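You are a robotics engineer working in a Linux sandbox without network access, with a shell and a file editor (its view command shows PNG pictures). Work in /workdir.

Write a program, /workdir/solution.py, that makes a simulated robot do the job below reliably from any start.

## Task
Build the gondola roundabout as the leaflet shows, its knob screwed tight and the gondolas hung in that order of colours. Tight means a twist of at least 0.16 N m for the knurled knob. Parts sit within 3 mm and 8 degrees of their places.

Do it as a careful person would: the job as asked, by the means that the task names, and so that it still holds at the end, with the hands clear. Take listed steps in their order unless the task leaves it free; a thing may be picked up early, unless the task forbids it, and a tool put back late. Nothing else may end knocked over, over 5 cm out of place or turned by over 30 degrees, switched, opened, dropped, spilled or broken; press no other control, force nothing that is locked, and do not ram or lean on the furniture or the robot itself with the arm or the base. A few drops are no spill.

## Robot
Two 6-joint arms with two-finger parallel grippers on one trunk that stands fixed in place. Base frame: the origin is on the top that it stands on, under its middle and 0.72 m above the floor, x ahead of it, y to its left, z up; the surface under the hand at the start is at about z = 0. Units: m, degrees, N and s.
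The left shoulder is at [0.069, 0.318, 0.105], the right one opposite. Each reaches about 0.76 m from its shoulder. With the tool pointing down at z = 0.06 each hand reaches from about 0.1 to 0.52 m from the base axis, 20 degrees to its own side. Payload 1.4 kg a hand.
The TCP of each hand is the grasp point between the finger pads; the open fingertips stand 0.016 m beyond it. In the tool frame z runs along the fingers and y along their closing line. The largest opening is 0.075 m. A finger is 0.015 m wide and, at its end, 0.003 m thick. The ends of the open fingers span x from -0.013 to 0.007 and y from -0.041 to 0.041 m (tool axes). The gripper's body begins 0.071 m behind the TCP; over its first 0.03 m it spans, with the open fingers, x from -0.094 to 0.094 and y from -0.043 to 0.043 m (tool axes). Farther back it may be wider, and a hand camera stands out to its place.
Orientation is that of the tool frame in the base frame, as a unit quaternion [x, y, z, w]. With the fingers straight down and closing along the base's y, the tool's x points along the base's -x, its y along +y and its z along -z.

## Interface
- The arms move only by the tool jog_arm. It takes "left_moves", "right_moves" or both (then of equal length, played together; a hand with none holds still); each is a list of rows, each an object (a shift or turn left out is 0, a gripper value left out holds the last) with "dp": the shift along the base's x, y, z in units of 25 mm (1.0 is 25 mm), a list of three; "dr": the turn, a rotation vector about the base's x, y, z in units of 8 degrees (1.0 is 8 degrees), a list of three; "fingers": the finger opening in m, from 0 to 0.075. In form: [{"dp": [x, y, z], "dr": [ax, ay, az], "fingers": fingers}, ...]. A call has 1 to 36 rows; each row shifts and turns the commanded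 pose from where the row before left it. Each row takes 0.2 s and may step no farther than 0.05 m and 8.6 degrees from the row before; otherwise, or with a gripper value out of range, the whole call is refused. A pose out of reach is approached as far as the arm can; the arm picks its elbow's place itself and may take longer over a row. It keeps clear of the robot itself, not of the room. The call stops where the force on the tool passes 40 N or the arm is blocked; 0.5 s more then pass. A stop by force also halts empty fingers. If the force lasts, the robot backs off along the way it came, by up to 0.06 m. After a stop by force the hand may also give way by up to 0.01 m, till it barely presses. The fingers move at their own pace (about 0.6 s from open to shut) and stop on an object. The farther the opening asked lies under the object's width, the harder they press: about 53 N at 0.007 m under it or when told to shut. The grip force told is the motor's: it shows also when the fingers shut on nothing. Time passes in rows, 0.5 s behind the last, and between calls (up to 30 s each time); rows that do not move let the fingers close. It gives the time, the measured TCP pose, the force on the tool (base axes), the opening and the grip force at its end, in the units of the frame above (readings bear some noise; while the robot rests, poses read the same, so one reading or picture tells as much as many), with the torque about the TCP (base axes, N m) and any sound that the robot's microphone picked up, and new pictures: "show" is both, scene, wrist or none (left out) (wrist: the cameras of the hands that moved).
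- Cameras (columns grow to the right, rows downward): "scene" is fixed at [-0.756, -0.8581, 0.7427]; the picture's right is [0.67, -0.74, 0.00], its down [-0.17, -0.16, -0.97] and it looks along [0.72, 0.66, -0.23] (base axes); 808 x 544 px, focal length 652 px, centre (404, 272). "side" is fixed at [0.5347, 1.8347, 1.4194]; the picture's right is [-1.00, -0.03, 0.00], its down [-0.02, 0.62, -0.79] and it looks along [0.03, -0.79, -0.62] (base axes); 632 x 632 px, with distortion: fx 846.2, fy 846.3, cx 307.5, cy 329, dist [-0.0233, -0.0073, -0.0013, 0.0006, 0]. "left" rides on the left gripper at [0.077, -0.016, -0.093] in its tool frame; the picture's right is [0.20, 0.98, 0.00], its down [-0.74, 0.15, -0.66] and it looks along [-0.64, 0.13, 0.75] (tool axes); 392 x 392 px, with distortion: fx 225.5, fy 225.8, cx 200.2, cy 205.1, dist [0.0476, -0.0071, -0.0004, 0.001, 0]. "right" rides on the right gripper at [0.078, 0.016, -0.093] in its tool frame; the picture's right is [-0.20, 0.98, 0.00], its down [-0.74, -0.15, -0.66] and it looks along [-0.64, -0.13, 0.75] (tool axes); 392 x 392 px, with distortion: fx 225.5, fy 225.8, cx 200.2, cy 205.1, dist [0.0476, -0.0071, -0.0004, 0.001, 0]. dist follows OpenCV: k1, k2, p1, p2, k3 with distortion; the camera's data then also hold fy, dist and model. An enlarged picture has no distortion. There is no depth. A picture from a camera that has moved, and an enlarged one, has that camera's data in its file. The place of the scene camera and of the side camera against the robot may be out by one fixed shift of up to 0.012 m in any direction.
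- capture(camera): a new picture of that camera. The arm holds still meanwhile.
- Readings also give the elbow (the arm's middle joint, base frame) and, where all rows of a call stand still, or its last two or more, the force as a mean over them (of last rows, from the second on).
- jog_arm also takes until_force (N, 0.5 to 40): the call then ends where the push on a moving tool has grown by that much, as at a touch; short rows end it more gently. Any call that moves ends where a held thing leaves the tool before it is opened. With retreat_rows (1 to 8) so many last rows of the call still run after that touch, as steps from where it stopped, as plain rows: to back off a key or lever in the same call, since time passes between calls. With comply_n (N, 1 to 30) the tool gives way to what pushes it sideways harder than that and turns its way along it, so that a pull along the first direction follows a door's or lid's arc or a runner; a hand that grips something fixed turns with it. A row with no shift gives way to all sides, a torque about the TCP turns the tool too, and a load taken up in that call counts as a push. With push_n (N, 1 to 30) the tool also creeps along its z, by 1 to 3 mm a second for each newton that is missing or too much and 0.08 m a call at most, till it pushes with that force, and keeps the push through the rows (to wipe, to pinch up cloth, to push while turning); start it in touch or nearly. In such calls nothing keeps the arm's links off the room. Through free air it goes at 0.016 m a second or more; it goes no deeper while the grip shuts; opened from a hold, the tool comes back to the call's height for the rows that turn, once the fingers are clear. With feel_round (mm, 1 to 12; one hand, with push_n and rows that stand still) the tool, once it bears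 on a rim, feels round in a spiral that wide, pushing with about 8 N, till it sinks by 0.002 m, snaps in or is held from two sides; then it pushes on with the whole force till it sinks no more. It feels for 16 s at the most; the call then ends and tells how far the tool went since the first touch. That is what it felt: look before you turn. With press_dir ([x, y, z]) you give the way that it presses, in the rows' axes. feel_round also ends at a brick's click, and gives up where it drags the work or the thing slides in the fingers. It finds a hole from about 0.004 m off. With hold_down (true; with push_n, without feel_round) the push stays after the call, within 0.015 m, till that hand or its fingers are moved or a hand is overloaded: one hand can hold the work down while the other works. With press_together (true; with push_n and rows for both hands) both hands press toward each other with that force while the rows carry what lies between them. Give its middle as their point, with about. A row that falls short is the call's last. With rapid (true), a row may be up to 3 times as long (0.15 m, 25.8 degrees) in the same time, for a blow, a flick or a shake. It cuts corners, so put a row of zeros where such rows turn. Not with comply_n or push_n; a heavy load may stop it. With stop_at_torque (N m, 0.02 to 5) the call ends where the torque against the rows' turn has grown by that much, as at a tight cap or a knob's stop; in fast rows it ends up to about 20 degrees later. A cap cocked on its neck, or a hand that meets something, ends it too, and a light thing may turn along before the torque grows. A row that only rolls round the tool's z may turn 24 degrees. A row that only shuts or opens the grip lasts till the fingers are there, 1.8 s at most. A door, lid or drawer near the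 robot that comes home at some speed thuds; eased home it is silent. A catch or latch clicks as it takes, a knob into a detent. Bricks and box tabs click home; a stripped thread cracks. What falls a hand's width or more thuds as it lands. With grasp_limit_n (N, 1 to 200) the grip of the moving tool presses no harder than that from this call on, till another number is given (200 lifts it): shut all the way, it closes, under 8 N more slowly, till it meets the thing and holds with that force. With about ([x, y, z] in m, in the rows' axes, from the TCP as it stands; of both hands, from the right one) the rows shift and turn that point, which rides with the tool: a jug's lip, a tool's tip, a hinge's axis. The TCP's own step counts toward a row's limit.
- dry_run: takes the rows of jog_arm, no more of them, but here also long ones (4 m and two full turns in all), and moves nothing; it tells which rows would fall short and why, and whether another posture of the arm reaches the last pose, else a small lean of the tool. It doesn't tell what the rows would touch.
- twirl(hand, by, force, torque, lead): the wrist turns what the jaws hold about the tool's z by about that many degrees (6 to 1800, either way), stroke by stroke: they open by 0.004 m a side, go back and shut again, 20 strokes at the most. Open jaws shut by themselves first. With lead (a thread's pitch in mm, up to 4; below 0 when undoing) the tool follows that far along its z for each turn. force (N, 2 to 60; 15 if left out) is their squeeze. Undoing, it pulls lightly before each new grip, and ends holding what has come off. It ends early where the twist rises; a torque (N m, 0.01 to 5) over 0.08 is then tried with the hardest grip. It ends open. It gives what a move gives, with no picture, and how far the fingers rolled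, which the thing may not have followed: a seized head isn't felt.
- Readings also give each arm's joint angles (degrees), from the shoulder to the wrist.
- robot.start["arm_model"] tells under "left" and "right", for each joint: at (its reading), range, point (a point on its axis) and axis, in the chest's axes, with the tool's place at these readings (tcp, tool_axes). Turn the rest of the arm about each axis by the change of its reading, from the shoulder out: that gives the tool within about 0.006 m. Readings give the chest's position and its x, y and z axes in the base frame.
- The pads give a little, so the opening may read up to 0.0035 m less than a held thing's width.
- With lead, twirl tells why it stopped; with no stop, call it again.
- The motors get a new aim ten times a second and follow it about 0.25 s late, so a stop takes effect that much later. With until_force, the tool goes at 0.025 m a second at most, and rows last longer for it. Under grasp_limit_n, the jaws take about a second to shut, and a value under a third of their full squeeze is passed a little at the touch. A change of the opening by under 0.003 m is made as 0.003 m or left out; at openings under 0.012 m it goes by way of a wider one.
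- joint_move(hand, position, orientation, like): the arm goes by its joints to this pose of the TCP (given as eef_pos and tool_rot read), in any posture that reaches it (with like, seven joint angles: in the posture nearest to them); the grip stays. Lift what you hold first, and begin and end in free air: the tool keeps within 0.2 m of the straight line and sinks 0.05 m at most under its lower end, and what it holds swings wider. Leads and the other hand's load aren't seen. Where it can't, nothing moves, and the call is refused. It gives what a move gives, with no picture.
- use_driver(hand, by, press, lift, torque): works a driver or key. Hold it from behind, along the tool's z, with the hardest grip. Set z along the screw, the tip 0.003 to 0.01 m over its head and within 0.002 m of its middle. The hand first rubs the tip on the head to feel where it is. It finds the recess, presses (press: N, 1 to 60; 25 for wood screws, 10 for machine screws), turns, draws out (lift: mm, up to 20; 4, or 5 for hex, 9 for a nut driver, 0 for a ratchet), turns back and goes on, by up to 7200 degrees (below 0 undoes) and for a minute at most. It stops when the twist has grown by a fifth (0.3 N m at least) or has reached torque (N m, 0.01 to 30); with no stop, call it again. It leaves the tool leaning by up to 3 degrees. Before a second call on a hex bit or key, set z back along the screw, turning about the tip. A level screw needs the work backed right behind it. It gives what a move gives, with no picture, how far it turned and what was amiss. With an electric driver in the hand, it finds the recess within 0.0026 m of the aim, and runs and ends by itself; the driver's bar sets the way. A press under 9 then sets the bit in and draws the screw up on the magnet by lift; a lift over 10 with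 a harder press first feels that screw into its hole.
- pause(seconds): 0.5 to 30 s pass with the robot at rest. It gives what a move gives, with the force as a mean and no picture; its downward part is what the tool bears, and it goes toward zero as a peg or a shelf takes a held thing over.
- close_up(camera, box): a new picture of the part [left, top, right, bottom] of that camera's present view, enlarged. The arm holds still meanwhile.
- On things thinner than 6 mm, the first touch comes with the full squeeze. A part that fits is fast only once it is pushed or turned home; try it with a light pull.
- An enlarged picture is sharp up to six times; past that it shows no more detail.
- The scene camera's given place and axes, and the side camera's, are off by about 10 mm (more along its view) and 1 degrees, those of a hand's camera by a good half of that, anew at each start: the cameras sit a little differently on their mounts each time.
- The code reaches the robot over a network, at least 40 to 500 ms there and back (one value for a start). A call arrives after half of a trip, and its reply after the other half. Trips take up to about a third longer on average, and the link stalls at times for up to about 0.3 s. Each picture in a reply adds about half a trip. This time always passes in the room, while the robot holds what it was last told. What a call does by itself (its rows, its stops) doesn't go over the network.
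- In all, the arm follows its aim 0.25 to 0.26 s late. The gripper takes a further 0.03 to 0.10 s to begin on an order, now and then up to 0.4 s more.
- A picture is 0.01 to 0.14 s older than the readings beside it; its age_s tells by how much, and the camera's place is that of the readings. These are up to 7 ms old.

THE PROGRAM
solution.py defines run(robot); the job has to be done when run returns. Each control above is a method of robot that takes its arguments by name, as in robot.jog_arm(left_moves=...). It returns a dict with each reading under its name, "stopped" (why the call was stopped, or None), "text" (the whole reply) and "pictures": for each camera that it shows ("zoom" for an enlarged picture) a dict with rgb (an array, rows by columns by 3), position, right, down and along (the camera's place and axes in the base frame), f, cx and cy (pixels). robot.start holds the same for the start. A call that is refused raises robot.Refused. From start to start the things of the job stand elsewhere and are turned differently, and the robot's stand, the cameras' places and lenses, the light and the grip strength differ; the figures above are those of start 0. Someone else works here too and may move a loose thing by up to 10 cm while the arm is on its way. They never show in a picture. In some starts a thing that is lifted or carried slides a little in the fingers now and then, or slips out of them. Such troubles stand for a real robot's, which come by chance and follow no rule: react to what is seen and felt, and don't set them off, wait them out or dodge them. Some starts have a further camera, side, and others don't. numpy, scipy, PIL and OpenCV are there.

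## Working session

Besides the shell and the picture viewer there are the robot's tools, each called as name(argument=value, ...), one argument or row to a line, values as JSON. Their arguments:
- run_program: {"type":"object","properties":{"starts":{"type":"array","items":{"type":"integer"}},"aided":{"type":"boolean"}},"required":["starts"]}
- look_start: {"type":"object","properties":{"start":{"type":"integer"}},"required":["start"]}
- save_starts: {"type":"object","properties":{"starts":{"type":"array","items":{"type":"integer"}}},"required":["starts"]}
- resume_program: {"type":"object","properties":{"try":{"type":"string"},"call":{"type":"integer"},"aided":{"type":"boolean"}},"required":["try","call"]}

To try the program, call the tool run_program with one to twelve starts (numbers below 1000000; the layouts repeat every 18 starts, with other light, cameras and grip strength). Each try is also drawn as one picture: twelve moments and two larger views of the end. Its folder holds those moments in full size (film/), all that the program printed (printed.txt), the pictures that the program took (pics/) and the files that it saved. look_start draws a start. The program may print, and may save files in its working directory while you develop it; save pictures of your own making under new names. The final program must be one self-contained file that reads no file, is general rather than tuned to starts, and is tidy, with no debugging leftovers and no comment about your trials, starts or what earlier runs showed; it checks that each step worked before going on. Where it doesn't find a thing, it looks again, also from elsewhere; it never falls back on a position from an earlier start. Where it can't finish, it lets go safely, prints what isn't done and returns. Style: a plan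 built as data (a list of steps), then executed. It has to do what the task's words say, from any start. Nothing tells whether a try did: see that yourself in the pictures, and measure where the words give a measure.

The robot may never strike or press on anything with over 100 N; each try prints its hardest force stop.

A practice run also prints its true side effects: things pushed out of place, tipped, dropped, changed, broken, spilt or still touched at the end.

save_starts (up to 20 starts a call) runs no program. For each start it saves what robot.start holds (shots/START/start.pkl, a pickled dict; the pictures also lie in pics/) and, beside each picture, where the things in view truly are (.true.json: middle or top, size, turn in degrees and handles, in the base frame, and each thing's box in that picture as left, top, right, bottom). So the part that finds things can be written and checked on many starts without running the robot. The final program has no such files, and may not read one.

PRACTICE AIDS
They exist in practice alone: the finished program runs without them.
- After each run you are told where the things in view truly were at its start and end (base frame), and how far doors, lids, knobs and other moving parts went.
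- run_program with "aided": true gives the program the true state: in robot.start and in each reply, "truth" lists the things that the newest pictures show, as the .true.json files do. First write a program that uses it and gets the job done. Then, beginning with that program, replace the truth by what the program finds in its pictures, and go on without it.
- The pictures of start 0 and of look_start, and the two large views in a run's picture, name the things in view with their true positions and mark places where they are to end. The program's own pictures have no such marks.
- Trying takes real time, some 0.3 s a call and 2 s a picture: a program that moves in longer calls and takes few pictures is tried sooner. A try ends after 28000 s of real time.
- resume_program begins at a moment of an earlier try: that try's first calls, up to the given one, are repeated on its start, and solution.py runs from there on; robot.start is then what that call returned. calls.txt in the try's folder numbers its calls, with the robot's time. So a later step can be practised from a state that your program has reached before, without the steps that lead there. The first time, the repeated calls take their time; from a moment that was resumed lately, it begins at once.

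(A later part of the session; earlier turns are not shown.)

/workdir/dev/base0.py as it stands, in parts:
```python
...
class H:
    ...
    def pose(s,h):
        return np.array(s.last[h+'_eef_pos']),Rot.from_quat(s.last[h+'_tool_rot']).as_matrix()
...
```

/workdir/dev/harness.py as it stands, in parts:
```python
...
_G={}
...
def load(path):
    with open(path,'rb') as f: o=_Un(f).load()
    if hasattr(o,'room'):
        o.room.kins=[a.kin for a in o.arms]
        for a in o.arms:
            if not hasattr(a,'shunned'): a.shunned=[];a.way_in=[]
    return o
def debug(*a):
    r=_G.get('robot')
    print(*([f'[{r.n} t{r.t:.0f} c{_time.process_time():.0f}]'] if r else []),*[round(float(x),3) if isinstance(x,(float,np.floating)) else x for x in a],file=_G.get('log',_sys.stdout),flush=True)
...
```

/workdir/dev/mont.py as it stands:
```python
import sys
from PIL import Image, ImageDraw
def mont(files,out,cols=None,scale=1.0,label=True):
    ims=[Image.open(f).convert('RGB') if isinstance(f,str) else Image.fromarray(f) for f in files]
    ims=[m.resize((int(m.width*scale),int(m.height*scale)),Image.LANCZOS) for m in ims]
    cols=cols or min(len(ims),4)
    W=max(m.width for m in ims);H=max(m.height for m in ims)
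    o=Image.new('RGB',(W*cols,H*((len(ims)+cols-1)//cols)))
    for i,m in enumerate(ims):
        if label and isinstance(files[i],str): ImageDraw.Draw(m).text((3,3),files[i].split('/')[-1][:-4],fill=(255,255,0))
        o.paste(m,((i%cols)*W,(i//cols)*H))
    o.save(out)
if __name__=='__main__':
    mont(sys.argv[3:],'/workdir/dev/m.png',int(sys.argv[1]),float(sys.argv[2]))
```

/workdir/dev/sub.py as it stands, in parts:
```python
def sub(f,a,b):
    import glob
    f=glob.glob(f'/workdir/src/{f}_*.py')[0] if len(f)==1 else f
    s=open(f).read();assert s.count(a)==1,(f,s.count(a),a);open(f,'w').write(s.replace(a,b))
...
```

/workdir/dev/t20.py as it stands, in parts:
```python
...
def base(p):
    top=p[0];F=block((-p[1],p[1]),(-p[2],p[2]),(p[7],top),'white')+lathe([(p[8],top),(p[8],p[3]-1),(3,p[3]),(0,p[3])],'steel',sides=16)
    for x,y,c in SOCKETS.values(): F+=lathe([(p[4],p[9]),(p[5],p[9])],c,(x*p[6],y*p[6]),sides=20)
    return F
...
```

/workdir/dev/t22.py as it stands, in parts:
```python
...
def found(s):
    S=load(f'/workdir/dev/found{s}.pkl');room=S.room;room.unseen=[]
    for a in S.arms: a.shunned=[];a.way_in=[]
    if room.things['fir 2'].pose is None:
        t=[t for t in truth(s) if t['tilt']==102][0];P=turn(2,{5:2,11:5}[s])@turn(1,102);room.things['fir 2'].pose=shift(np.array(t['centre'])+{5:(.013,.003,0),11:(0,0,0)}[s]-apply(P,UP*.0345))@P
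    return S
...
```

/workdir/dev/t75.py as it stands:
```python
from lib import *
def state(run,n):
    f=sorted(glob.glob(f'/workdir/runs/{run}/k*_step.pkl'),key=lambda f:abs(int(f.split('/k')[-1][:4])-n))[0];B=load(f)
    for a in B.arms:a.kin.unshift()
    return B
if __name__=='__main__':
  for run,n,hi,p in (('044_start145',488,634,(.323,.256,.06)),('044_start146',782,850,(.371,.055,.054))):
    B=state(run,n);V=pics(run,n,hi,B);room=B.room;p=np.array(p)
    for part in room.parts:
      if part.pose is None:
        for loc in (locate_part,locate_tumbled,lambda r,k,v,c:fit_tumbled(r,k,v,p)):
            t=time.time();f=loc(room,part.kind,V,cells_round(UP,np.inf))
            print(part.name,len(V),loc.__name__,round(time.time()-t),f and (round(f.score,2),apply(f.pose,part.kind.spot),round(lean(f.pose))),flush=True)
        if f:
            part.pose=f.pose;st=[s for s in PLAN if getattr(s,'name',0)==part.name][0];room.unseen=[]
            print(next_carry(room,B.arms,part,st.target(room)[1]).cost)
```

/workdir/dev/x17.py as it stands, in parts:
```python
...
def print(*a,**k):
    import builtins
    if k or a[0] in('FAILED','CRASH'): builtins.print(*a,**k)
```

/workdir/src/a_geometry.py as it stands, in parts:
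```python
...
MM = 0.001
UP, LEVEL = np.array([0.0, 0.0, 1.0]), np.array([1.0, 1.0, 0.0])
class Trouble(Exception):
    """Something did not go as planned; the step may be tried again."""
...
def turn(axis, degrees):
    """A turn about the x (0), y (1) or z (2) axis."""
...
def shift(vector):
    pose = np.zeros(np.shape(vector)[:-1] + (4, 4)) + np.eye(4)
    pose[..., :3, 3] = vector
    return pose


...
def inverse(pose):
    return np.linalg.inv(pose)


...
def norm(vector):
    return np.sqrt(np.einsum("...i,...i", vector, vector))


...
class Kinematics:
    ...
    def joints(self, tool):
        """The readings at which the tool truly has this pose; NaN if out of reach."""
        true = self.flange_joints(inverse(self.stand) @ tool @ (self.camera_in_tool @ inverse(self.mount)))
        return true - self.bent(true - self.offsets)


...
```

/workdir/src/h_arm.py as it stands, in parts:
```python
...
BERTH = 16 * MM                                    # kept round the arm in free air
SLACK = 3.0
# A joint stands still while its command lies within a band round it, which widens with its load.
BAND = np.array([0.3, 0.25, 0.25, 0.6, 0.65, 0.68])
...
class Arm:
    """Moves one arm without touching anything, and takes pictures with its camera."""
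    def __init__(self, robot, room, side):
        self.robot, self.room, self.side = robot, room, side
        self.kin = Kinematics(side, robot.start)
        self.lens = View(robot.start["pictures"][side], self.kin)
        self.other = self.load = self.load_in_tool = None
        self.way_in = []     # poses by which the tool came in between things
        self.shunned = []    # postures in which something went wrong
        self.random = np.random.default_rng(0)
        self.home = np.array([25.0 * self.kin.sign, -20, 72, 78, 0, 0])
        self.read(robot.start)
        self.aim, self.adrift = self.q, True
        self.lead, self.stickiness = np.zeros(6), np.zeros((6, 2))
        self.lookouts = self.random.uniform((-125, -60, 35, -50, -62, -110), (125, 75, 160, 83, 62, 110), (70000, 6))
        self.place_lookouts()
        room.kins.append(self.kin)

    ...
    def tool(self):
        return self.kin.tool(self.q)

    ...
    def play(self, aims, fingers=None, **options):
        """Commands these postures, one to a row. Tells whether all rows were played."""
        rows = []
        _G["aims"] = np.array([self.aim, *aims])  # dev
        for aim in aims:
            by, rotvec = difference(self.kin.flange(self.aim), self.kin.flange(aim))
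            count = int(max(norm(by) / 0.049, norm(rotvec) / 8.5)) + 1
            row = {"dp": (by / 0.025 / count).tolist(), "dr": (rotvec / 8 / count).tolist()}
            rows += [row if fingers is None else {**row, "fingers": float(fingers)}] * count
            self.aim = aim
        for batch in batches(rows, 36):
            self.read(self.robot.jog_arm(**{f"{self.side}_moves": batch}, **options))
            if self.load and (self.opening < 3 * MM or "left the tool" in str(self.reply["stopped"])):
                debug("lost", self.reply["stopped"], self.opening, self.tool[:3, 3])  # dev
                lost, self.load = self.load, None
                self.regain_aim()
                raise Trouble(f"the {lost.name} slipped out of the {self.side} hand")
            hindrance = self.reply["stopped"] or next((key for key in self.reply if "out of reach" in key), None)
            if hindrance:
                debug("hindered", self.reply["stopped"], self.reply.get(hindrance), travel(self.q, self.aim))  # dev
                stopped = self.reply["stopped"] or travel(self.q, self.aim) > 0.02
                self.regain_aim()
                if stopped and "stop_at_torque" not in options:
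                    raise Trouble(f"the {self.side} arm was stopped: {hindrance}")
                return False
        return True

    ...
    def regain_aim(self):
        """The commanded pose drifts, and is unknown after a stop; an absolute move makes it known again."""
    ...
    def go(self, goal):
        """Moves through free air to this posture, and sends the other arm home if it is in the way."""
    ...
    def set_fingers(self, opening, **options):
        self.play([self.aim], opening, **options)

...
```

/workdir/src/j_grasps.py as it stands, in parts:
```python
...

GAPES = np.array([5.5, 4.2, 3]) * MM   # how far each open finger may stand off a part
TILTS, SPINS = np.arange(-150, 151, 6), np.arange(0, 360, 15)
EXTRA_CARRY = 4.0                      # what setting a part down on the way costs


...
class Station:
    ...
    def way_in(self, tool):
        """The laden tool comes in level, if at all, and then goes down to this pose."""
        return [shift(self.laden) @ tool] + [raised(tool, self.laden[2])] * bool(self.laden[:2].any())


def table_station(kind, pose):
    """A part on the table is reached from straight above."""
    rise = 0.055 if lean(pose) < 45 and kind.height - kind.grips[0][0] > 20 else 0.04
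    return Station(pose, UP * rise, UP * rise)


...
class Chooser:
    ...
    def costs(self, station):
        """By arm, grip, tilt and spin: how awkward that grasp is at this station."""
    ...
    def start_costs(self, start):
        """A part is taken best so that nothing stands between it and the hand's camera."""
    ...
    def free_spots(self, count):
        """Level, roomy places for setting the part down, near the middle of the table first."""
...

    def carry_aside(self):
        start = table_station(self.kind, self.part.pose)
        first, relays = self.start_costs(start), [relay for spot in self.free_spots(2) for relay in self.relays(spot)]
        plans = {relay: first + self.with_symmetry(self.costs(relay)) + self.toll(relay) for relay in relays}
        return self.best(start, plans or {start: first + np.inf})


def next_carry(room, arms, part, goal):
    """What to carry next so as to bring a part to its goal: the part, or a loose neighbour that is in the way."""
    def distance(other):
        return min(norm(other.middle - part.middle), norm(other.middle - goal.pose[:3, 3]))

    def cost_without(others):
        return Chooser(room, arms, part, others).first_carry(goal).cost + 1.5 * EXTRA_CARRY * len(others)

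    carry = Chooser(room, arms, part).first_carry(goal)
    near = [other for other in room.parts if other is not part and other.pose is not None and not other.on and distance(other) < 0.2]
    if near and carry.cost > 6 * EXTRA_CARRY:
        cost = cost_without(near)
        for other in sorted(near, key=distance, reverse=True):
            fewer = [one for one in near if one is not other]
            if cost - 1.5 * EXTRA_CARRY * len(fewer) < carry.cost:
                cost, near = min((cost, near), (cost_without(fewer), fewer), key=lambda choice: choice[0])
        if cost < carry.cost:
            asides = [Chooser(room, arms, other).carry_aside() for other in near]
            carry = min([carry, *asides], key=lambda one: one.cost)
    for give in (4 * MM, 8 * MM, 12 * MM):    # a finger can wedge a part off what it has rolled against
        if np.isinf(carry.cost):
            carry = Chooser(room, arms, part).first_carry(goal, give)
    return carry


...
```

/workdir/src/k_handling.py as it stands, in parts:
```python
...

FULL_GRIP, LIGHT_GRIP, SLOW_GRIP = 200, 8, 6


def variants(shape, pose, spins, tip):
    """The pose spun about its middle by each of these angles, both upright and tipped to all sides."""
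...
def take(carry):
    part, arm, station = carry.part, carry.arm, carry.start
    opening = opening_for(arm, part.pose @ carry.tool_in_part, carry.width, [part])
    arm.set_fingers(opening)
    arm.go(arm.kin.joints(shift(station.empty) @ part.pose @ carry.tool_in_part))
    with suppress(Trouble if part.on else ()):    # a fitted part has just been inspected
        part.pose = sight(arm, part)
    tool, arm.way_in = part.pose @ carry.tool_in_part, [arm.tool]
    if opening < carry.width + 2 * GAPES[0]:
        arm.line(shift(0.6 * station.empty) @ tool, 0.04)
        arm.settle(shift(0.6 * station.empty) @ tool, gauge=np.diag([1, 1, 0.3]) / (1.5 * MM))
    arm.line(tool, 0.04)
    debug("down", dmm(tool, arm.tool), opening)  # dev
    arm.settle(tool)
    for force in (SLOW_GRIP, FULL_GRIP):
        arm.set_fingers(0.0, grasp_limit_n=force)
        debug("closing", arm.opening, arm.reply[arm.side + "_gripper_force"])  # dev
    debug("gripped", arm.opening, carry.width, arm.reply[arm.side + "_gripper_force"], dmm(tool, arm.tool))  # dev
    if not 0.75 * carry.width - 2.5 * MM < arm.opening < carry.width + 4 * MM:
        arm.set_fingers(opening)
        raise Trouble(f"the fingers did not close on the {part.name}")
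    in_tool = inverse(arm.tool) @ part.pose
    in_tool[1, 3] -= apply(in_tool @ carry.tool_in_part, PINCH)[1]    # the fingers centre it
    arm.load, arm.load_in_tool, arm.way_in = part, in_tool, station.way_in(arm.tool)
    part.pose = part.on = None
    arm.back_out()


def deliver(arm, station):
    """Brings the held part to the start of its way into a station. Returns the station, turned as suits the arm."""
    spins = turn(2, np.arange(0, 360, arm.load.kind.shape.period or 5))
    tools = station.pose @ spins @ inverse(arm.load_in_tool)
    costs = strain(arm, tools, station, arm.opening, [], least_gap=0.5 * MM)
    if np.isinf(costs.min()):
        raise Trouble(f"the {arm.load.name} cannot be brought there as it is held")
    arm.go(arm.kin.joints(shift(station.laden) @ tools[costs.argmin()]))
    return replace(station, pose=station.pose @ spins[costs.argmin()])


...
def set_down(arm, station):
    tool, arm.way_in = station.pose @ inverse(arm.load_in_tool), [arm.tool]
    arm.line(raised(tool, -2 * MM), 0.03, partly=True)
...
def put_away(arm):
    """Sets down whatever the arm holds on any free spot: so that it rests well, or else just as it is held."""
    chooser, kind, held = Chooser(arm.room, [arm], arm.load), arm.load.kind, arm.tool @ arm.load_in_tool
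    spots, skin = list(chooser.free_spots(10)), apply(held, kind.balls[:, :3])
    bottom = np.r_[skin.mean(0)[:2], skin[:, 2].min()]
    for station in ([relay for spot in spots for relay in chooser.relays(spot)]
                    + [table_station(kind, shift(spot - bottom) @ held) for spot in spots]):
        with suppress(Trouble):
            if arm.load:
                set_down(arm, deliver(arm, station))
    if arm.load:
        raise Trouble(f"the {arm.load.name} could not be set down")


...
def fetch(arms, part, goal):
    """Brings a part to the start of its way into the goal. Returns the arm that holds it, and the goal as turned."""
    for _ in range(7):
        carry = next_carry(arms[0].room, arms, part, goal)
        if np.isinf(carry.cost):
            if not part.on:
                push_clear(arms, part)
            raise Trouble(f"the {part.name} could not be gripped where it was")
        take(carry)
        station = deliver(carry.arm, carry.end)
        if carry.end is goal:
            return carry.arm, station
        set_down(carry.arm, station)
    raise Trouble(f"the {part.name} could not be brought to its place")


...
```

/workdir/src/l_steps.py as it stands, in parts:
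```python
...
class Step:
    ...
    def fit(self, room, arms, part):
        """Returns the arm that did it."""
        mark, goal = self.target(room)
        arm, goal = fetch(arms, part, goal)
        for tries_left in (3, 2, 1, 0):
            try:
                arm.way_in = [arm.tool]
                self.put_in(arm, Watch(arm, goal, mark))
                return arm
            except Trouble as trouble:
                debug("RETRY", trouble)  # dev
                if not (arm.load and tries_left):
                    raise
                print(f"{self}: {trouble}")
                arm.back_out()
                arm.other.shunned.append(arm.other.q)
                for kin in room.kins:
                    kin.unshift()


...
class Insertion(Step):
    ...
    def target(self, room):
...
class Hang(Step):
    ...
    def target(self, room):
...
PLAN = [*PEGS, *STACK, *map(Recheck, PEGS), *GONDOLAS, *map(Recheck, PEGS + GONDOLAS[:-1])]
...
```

```bash
cd /workdir; cat dev/sub.py; cat > /tmp/e.py <<'E'
import sys;sys.path.insert(0,'/workdir/dev')
from sub import *
sub('h','self.other = self.load = self.load_in_tool = None','self.other = self.load = self.load_in_tool = self.load_width = None')
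sub('h','''            if self.load and (self.opening < 3 * MM or "left the tool" in str(self.reply["stopped"])):''','''            if self.load and (self.opening < self.load_width / 2 or "left the tool" in str(self.reply["stopped"])):''')
sub('h','''                self.regain_aim()
                raise Trouble(f"the {lost.name} slipped''','''                self.regain_aim()
                self.set_fingers(self.opening + 2 * GAPES[0], grasp_limit_n=FULL_GRIP)    # they may have shut on something else
                raise Trouble(f"the {lost.name} slipped''')
sub('j','''GAPES = np.array([5.5, 4.2, 3]) * MM   # how far each open finger may stand off a part
TILTS, SPINS = np.arange(-150, 151, 6), np.arange(0, 360, 15)
EXTRA_CARRY = 4.0                      # what''','''TILTS, SPINS = np.arange(-150, 151, 6), np.arange(0, 360, 15)
EXTRA_CARRY = 4.0    # what''')
sub('k','''FULL_GRIP, LIGHT_GRIP, SLOW_GRIP = 200, 8, 6


''','')
sub('h','''SLACK = 3.0
''','''GAPES = np.array([5.5, 4.2, 3]) * MM               # how far each open finger may stand off a part
SLACK = 3.0                                        # degrees kept to the joints' stops
FULL_GRIP, LIGHT_GRIP, SLOW_GRIP = 200, 8, 6
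''')
sub('k','''    arm.load, arm.load_in_tool, arm.way_in = part, in_tool, station.way_in(arm.tool)''','''    arm.load, arm.load_in_tool, arm.load_width, arm.way_in = part, in_tool, arm.opening, station.way_in(arm.tool)''')
# deliver: the symmetric spin goes into the grasp
sub('k','''    """Brings the held part to the start of its way into a station. Returns the station, turned as suits the arm."""
    spins = turn(2, np.arange(0, 360, arm.load.kind.shape.period or 5))
    tools = station.pose @ spins @ inverse(arm.load_in_tool)
''','''    """Brings the held part to the start of its way into a station, in whichever like-looking spin suits the arm."""
    tools = station.pose @ turn(2, np.arange(0, 360, arm.load.kind.shape.period or 5)) @ inverse(arm.load_in_tool)
''')
sub('k','''    arm.go(arm.kin.joints(shift(station.laden) @ tools[costs.argmin()]))
    return replace(station, pose=station.pose @ spins[costs.argmin()])
''','''    arm.load_in_tool = inverse(tools[costs.argmin()]) @ station.pose
    arm.go(arm.kin.joints(shift(station.laden) @ tools[costs.argmin()]))
''')
sub('k','''                set_down(arm, deliver(arm, station))''','''                deliver(arm, station)
                set_down(arm, station)''')
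sub('k','''Returns the arm that holds it, and the goal as turned."""''','''Returns the arm that holds it."""''')
sub('k','''        station = deliver(carry.arm, carry.end)
        if carry.end is goal:
            return carry.arm, station
        set_down(carry.arm, station)''','''        deliver(carry.arm, carry.end)
        if carry.end is goal:
            return carry.arm
        set_down(carry.arm, carry.end)''')
sub('l','arm, goal = fetch(arms, part, goal)','arm = fetch(arms, part, goal)')
# aside
sub('j','''    def carry_aside(self):
        start = table_station(self.kind, self.part.pose)
        first, relays = self.start_costs(start), [relay for spot in self.free_spots(2) for relay in self.relays(spot)]
''','''    def carry_aside(self, distance):
        """The carry to a spot that is well farther off than the part is now, as distance measures it."""
        start = table_station(self.kind, self.part.pose)
        spots = [spot for spot in self.free_spots(8) if distance(spot) > distance(self.part.middle) + 0.05]
        first, relays = self.start_costs(start), [relay for spot in spots[:3] for relay in self.relays(spot)]
''')
sub('j','''    def distance(other):
        return min(norm(other.middle - part.middle), norm(other.middle - goal.pose[:3, 3]))
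''','''    def distance(place):
        return min(norm(((place - part.middle) * LEVEL)), norm((place - goal.pose[:3, 3]) * LEVEL))
''')
sub('j','''    near = [other for other in room.parts if other is not part and other.pose is not None and not other.on and distance(other) < 0.2]
''','''    loose = [other for other in room.parts if other is not part and other.pose is not None and not other.on]
    near = [other for other in loose if distance(other.middle) < 0.19]
''')
sub('j','sorted(near, key=distance, reverse=True)','sorted(near, key=lambda one: -distance(one.middle))')
sub('j','.carry_aside() for','.carry_aside(distance) for')
sub('j','norm(((place - part.middle) * LEVEL))','norm((place - part.middle) * LEVEL)')
E
python /tmp/e.py; grep -n "balls" src/d_parts.py | head; sed -n 55,100p src/d_parts.py; grep -n "deliver\|fetch(" dev/*.py | head; cat dev/t22.py
```

```text
def sub(f,a,b):
    import glob
    f=glob.glob(f'/workdir/src/{f}_*.py')[0] if len(f)==1 else f
    s=open(f).read();assert s.count(a)==1,(f,s.count(a),a);open(f,'w').write(s.replace(a,b))
def between(f,a,b,new):
    import glob
    f=glob.glob(f'/workdir/src/{f}_*.py')[0] if len(f)==1 else f
    s=open(f).read();assert s.count(a)==1,(f,s.count(a),a);i=s.index(a);j=s.index(b,i+1) if b else len(s);open(f,'w').write(s[:i]+new+s[j:])
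81:    def balls(self):
82:        """Small balls spread evenly over its surface."""


@dataclass(eq=False)
class Kind:
    """A kind of thing. Its frame stands in the middle of its foot, z up."""
    shape: Shape
    colour: str
    solids: list
    radius: float
    height: float
    lying: tuple = None     # when it lies: the angle of its axis, the height of its foot's middle
    grips: tuple = ()       # the heights at which the pads may hold it, and its widths there
    likely: float = LIKELY
    sure: float = 0.42      # a fit with this score leaves no doubt
    reversible: bool = False
    steady: bool = True     # it may be stood on the table
    wobbles: bool = False   # fitted, it may still tip and spin
    play: float = 0         # badly fitted, it may lean by this much

    @cached_property
    def spot(self):
        """The middle of what has its colour."""
        own = self.shape.colours == self.colour
        return np.average(self.shape.centres[own], 0, self.shape.areas[own]) * UP

    @cached_property
    def balls(self):
        """Small balls spread evenly over its surface."""
        points = np.r_[self.shape.edges[:, 0], self.shape.edges.mean(1)]
        chosen = points[:1]
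        while len(chosen) < 60:
            chosen = np.r_[chosen, [points[cdist(points, chosen).min(1).argmax()]]]
        return np.c_[chosen, np.zeros(len(chosen))]


PLATE_TOP, MAST_TOP, SOCKET_DEPTH, SOCKET_OFFSET = 21, 178, 12, 78
SOCKETS = {"near right": (-1, -1, "blue"), "near left": (-1, 1, "red"),
           "far right": (1, -1, "green"), "far left": (1, 1, "green")}
PLATE = box((-100, 100), (-100, 100), (0, PLATE_TOP))
GRAZE = 8 * MM    # how much nearer than the rest of the arm the fingertips and the load may come to what parts rest on


def base_kind():
    top = PLATE_TOP + 0.2
    faces = block((-100, 100), (-100, 100), (2.8, PLATE_TOP), "white")
    faces += lathe([(4, PLATE_TOP), (4, MAST_TOP - 1), (3, MAST_TOP), (0, MAST_TOP)], "steel", sides=16)
dev/e3.py:53:def deliver(arm, station):
dev/e3.py:89:                set_down(arm, deliver(arm, station))
dev/e3.py:94:def fetch(arms, part, goal):
dev/e3.py:99:        station = deliver(carry.arm, carry.end)
dev/e3.py:219:        arm, goal = fetch(arms, part, goal)
dev/t43.py:23:    go=arm.go;arm.go=lambda g:R.append(arm.route(g));deliver(arm,c.end);del arm.go
dev/x13.py:13:            arm,goal=fetch(room,H.arms,part,goal,bias)
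dev/x14.py:14:            arm,goal=fetch(room,H.arms,part,goal,bias)
dev/x17.py:3:_deliver=deliver;_follow=Arm.follow
dev/x17.py:4:def deliver(arm,station):
from lib import *
import io
from lib import _G
def goals(room):
    G={}
    for step in PLAN:
        if isinstance(step,(Tighten,Recheck)): continue
        carrier,seat=step.place(room)
        if isinstance(step,Hang):
            fork=G['wheel'][0]@turn(2,-60*step.fork);P=fork@shift(step.SEAT);G[step.name]=(P,Station(P,fork[:3,:3]@(36*step.OUT+step.LIFT),UP*.025,.006))
        else:
            mark=step.landmark(room);P=room.base.pose@seat;depth=mark.pose[2,3]-P[2,3];above=UP*(min(depth,.036)+.018);G[step.name]=(P,Station(raised(P,max(depth-.036,0)),above,above))
    return G
def found(s):
    S=load(f'/workdir/dev/found{s}.pkl');room=S.room;room.unseen=[]
    for a in S.arms: a.shunned=[];a.way_in=[]
    if room.things['fir 2'].pose is None:
        t=[t for t in truth(s) if t['tilt']==102][0];P=turn(2,{5:2,11:5}[s])@turn(1,102);room.things['fir 2'].pose=shift(np.array(t['centre'])+{5:(.013,.003,0),11:(0,0,0)}[s]-apply(P,UP*.0345))@P
    return S
def upto(s,name):
    S=found(s);G=goals(S.room)
    for n,(P,g) in G.items():
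        if n==name: return S,S.room.things[n],g
        S.room.things[n].pose=P
def ranges(c):
    return ['%s g%d %s'%('LR'[a],g,' '.join('%d:%.0f'%(t,v) for t,v in zip(TILTS,c[a,g].min(-1)) if np.isfinite(v))) for a in range(2) for g in range(c.shape[1]) if np.isfinite(c[a,g]).any()]
if __name__=='__main__':
  for s in map(int,sys.argv[1:]):
    S=found(s);room=S.room;t0=time.time();out=[]
    for n,(final,goal) in goals(room).items():
        part=room.things[n];o=[];worst=0
        for i in range(6):
            _G['log']=io.StringIO()
            try:c=next_carry(room,S.arms,part,goal)
            except Trouble: o.append('NONE');worst=99;break
            g=[int(x[0]) for x in np.nonzero((grasps_of(c.part.kind)[0]==c.tool_in_part).all((-1,-2)))]
            o.append('%s%s%s%s:%.0f(%.0f)'%('' if c.part is part else 'ASIDE '+c.part.name+' ',c.arm.side[0],'' if g[0]==0 else 'g%d/'%g[0],TILTS[g[1]],c.cost,Chooser(room,[c.arm],c.part).costs(c.start)[(0,*g)]));worst=max(worst,c.cost)
            if c.end is goal:break
            c.part.pose=c.end.pose
        part.pose=final;part.on=room.base
        if worst>8: out.append(n+' '+' '.join(o))
    print(s,'%.0fs'%(time.time()-t0),' | '.join(out),flush=True)
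```

```bash
cd /workdir; cat > dev/t79.py <<'E'
from t75 import *
import lib,io
for run,n,k in (('045_start155',543,3),('045_start155',732,3)):
    B=state(run,n);room=B.room;st=PLAN[k];part=room.things[st.name];room.unseen=[]
    for a in B.arms:a.shunned=[]
    goal=st.target(room)[1]
    for i in range(7):
        lib._G['log']=io.StringIO()
        c=next_carry(room,B.arms,part,goal);print(c.part.name,c.arm.side,round(c.cost,1),c.end.pose[:3,3],flush=True)
        if c.end is goal:break
        c.part.pose=c.end.pose
E
(time python dev/t79.py; python dev/t22.py 0 1 2 3 4 5 6) > /tmp/a.txt 2>&1 & python dev/t22.py 7 8 9 10 11 12 13 14 15 16 17 > /tmp/b.txt 2>&1; wait; cat /tmp/a.txt /tmp/b.txt | cut -c1-420
```

```text
purple gondola right 4.7 [ 0.28  -0.09   0.009]
fir 2 left 22.0 [0.294 0.01  0.03 ]
fir 2 left 14.8 [0.338 0.115 0.017]
purple gondola right 4.7 [ 0.28  -0.09   0.009]
fir 2 left 22.4 [0.294 0.01  0.03 ]
fir 2 left 15.3 [0.338 0.114 0.017]

real	1m0.271s
user	0m57.437s
sys	0m2.161s
0 21s purple gondola lg1/120:13(2) l72:4(1)
1 21s knob r0:10(1) l30:3(2) | orange gondola lg2/102:14(3) l66:5(1)
2 25s short sleeve r-108:12(2) l90:4(2) | wheel r18:9(1) l48:3(2) | knob r0:10(2) l42:3(1) | blue gondola lg1/114:13(2) l72:4(1) | purple gondola lg1/126:14(2) l72:6(3)
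3 18s knob r-30:11(2) l36:3(2)
4 26s long sleeve l-12:8(1) l42:2(1) | short sleeve r12:9(1) l42:3(1) | wheel r42:11(1) | knob r6:10(1) l42:3(2) | red gondola lg2/120:14(2) l54:5(3) | purple gondola lg2/120:13(2) l72:5(2)
5 33s fir 2 l114:24(2) lg1/-54:16(5) | ring r6:10(2) l42:3(2) | knob r-18:11(2) l42:3(2) | orange gondola lg1/102:13(2) l66:5(2)
6 19s red gondola lg1/132:15(4) l72:4(2) | orange gondola lg1/120:14(2) l66:6(2)
7 27s short sleeve r-18:20(12) l42:3(1) | wheel r12:9(1) l48:3(1) | knob r0:9(1) l42:3(1) | blue gondola lg1/120:13(2) l72:5(2)
8 20s ring r-12:11(2) l36:3(2) | red gondola lg2/120:12(2) l60:4(2)
9 21s blue gondola lg1/120:14(2) l72:5(2)
10 19s knob r6:9(1) l36:3(1) | orange gondola lg1/126:14(2) l72:6(3)
11 27s fir 2 l126:25(1) lg1/-54:18(5) | ring r-12:12(2) l36:3(2) | knob r-6:10(2) l36:3(2)
12 20s wheel r42:11(1) | knob r-6:10(2) l48:3(1)
13 21s short sleeve r12:9(1) l42:3(1) | wheel r42:11(1)
14 26s fir 2 l132:21(3) lg1/60:12(8) | ring r-6:11(2) l42:3(2)
15 23s ring r-18:13(3) l36:3(2) | knob r0:10(2) l36:3(2) | orange gondola lg1/108:15(2) l72:7(4)
16 16s 
17 19s ring l-6:13(4) l42:3(2) | blue gondola lg2/126:14(2) l72:5(2)
```

```bash
cd /workdir; cat dev/x17.py; cat dev/build.py; cat dev/harness.py
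```

```text
# stress test: lets go of parts at random moments in transit, to exercise the recovery
_rng=np.random.default_rng(int(_time.time()*1e3)%100000+_os.getpid());_dropped=set()
_deliver=deliver;_follow=Arm.follow
def deliver(arm,station):
    name=arm.load.name
    if name not in _dropped and _rng.random()<(0.7 if name in('knob','wheel') else 0.5 if 'gondola' in name else 0.3):
        _dropped.add(name);_G['drop']=arm
    try: return _deliver(arm,station)
    finally: _G['drop']=None
def _follow2(self,route):
    if _G.get('drop') is not self: return _follow(self,route)
    self.regain_aim();Q=[self.q]+route
    Q=np.concatenate([a+np.outer(eased(int(max(travel(a,b)/.022,norm(a-b)/6.5))+2),b-a) for a,b in zip(Q,Q[1:])]);k=int(_rng.integers(len(Q)))
    self.glide(Q[:k+1],0);lost,self.load=self.load,None;debug('DROP',lost.name,apply(self.tool@self.load_in_tool,lost.kind.shape.middle),lean(self.tool@self.load_in_tool))
    self.play([self.aim]*4,min(self.opening+.014,.075));self.regain_aim()
    raise Trouble(f'the {lost.name} was dropped for the test')
Arm.follow=_follow2
def run(robot):
    robot=_begin(robot);b=Builder(robot)
    try:
        b.surveyor.survey()
        for step in [*PEGS,*STACK,*GONDOLAS,*map(Recheck,PEGS)]:
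            if not b.carry_out(step):
                print('FAILED',step);debug('FAILED',step)
                if step in STACK[:6]: break
                if step.essential and b.room.things[step.name].pose is None and b.room.things[step.name] in b.room.parts: b.room.parts.remove(b.room.things[step.name])
                with suppress(Trouble): b.clear_hands()
        b.clear_hands()
    except Exception: debug(_tb.format_exc());print('CRASH')
    keep('end',b)
Step.attempts=4
def print(*a,**k):
    import builtins
    if k or a[0] in('FAILED','CRASH'): builtins.print(*a,**k)
import glob,sys,re,dis,builtins,types
src=''.join(open(f).read() for f in sorted(glob.glob('/workdir/src/*.py')))
if sys.argv[1:]==['final']:
    out=''.join(l for l in src.splitlines(True) if not l.rstrip().endswith('# dev')).rstrip()+'\n'
else:
    out="import os\nos.environ['OPENBLAS_NUM_THREADS']='1'\n"+src+''.join(open('/workdir/dev/'+f+'.py').read()+'\n' for f in ['keys','harness']+sys.argv[1:])
code=compile(out,'solution.py','exec');G={'__name__':'__main__'};exec(code,G)
def walk(c):
    for i in dis.get_instructions(c):
        if i.opname=='LOAD_GLOBAL' and i.argval not in G and not hasattr(builtins,i.argval): print('UNDEFINED',i.argval,'in',c.co_name)
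    for k in c.co_consts:
        if isinstance(k,types.CodeType): walk(k)
walk(code)
open('/workdir/solution.py','w').write(out);print(len(out.splitlines()),'lines')
# ---- development harness (never in the final program)
import pickle as _pickle, sys as _sys, time as _time, os as _os, traceback as _tb, io as _io
cv2.setNumThreads(0)
np.set_printoptions(precision=3,suppress=True,linewidth=220)
class _Pk(_pickle.Pickler):
    def persistent_id(s,o):
        if isinstance(o,type) and globals().get(o.__name__) is o and o.__module__==Kind.__module__: return ('c',o.__name__)
        if isinstance(o,Kind): return ('k',[n for n,k in KINDS.items() if k is o][0])
        if isinstance(o,_Rec): return ('r',0)
class _Un(_pickle.Unpickler):
    def persistent_load(s,p): return {'c':lambda:globals()[p[1]],'k':lambda:KINDS[p[1]],'r':lambda:_G.get('robot')}[p[0]]()
_G={}
def _vstate(v):
    d=dict(v.__dict__);d['cache']={};d['clear']=np.packbits(d['clear']);return d
def _vset(v,d):
    v.__dict__.update(d);v.clear=np.unpackbits(v.clear)[:v.size.prod()].reshape(v.size[::-1]).copy()
View.__getstate__=_vstate;View.__setstate__=_vset
def save(name,obj):
    with open(name+'.pkl','wb') as f: _Pk(f).dump(obj)
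def load(path):
    with open(path,'rb') as f: o=_Un(f).load()
    if hasattr(o,'room'):
        o.room.kins=[a.kin for a in o.arms]
        for a in o.arms:
            if not hasattr(a,'shunned'): a.shunned=[];a.way_in=[]
    return o
def debug(*a):
    r=_G.get('robot')
    print(*([f'[{r.n} t{r.t:.0f} c{_time.process_time():.0f}]'] if r else []),*[round(float(x),3) if isinstance(x,(float,np.floating)) else x for x in a],file=_G.get('log',_sys.stdout),flush=True)
def keep(tag,obj):
    if tag=='end':
        import resource;debug('maxrss',resource.getrusage(0).ru_maxrss//1024)
    if 'robot' in _G: save(f'k{_G["robot"].n:04d}_{tag}'.replace(' ','_'),obj)
class _Rec:
    def __init__(s,robot): s.r=robot;s.start=robot.start;s.Refused=robot.Refused;s.n=0;s.t=0;s.truth={};s.firs=[];s.last=robot.start
    def __getattr__(s,name):
        def call(**k):
            r=getattr(s.r,name)(**k);s.n+=1;s.t=r.get('time_s',s.t)
            _pickle.dump((s.n,name,k,{a:b for a,b in r.items() if a not in ('pictures','text')},_G.pop('aims',None)),_G['calls']);_G['calls'].flush()
            for t in r.get('truth') or []:
                key=t['name'];old=s.truth.get(key);c=np.array(t['centre'])
                if key=='toy fir':
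                    if not any(norm(c-o)<.004 for o in s.firs): s.firs.append(c);old=dict(centre=[0,0,0]) if len(s.firs)>2 else None
                    else: old=None
                if old and norm(c-old['centre'])>.004 and min(norm(c-np.array(s.last[h+'_eef_pos'])) for h in ('left','right'))>.07: debug('TRUTH moved',key,old['centre'],t['centre'],t.get('yaw'),t.get('tilt'))
                s.truth[key]=t
            if 'left_eef_pos' in r: s.last=r
            for a,b in r.items():
                if b and not a.startswith(('left_','right_','chest','text','time','pict','truth','head','stops so','stopped ','left joints','right joints')): debug('NOTE',a,b)
            return r
        return call
def _begin(robot):
    _G['robot']=_Rec(robot);_G['log']=open('log.txt','w');_G['calls']=open('calls.pkl','wb')
    _G['layout']=int(np.argmin(norm(np.array(KEYS)-np.r_[robot.start['left_eef_pos'],robot.start['right_eef_pos']])))
    return _G['robot']
def resume(robot,path):
    robot=_begin(robot);S=load(path)
    for a in S.arms: a.read(robot.start)
    return S
def resume_found(robot):
    robot=_begin(robot);S=load(f'/workdir/dev/found{_G["lay"]}.pkl');S.room.unseen=[];S.views=[]
    for a in S.arms: a.robot=robot;a.read(robot.start);a.lead=np.zeros(6);a.stickiness=np.zeros((6,2))
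    return S
def dmm(a,b):
    by,rot=difference(a,b);return '%s mm %s deg'%(np.round(by/MM,2).tolist(),np.round(rot,2).tolist())
def resume_state(robot,path):
    robot=_begin(robot);H=load(path)
    for a in H.arms: a.robot=robot;a.read(robot.start)
    return H
class Handler: pass
def F(arm): return arm.reply.get(arm.side+'_mean force',arm.reply[arm.side+'_contact_force']),arm.reply[arm.side+'_torque']
```

```bash
cd /workdir; cp -r src bak/src_v8; cat > dev/x18.py <<'E'
# stress test: parts slip during the slow straight moves (lifting, lining up, entering, setting down)
_rng=np.random.default_rng(int(_time.time()*1e3)%100000+_os.getpid());_due={}
_glide=Arm.glide
def _glide2(self,path,rest=2,friction=1.0,**options):
    if self.load and friction==1.5:
        name=self.load.name
        if name not in _due:
            p=.6 if name in('house','roof','long sleeve','short sleeve','ring','wheel') else .25
            _due[name]=int(_rng.choice([1,2,3,3,3,4] if 'gond' not in name else [1,2,3,4,5])) if _rng.random()<p else -1
        _due[name]-=1
        if _due[name]==-1:
            k=int(_rng.integers(1,len(path)+1));_glide(self,path[:k],0,friction);load,self.load=self.load,None
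            debug('DROP',name,(self.tool@self.load_in_tool)[:3,3]-self.room.base.pose[:3,3])
            self.play([self.aim]*3,min(self.opening+.007,.075));self.play([self.aim]*4,0.0);self.load=load
            debug('DROP opening',self.opening,self.load_width)
            self.play([self.aim])
            path=path[k-1:]
    return _glide(self,path,rest,friction,**options)
Arm.glide=_glide2
def print(*a,**k):
    import builtins
    if k or 'slipped' not in str(a[0]): builtins.print(*a,**k)
E
python dev/build.py x18
```

```text
2970 lines
```

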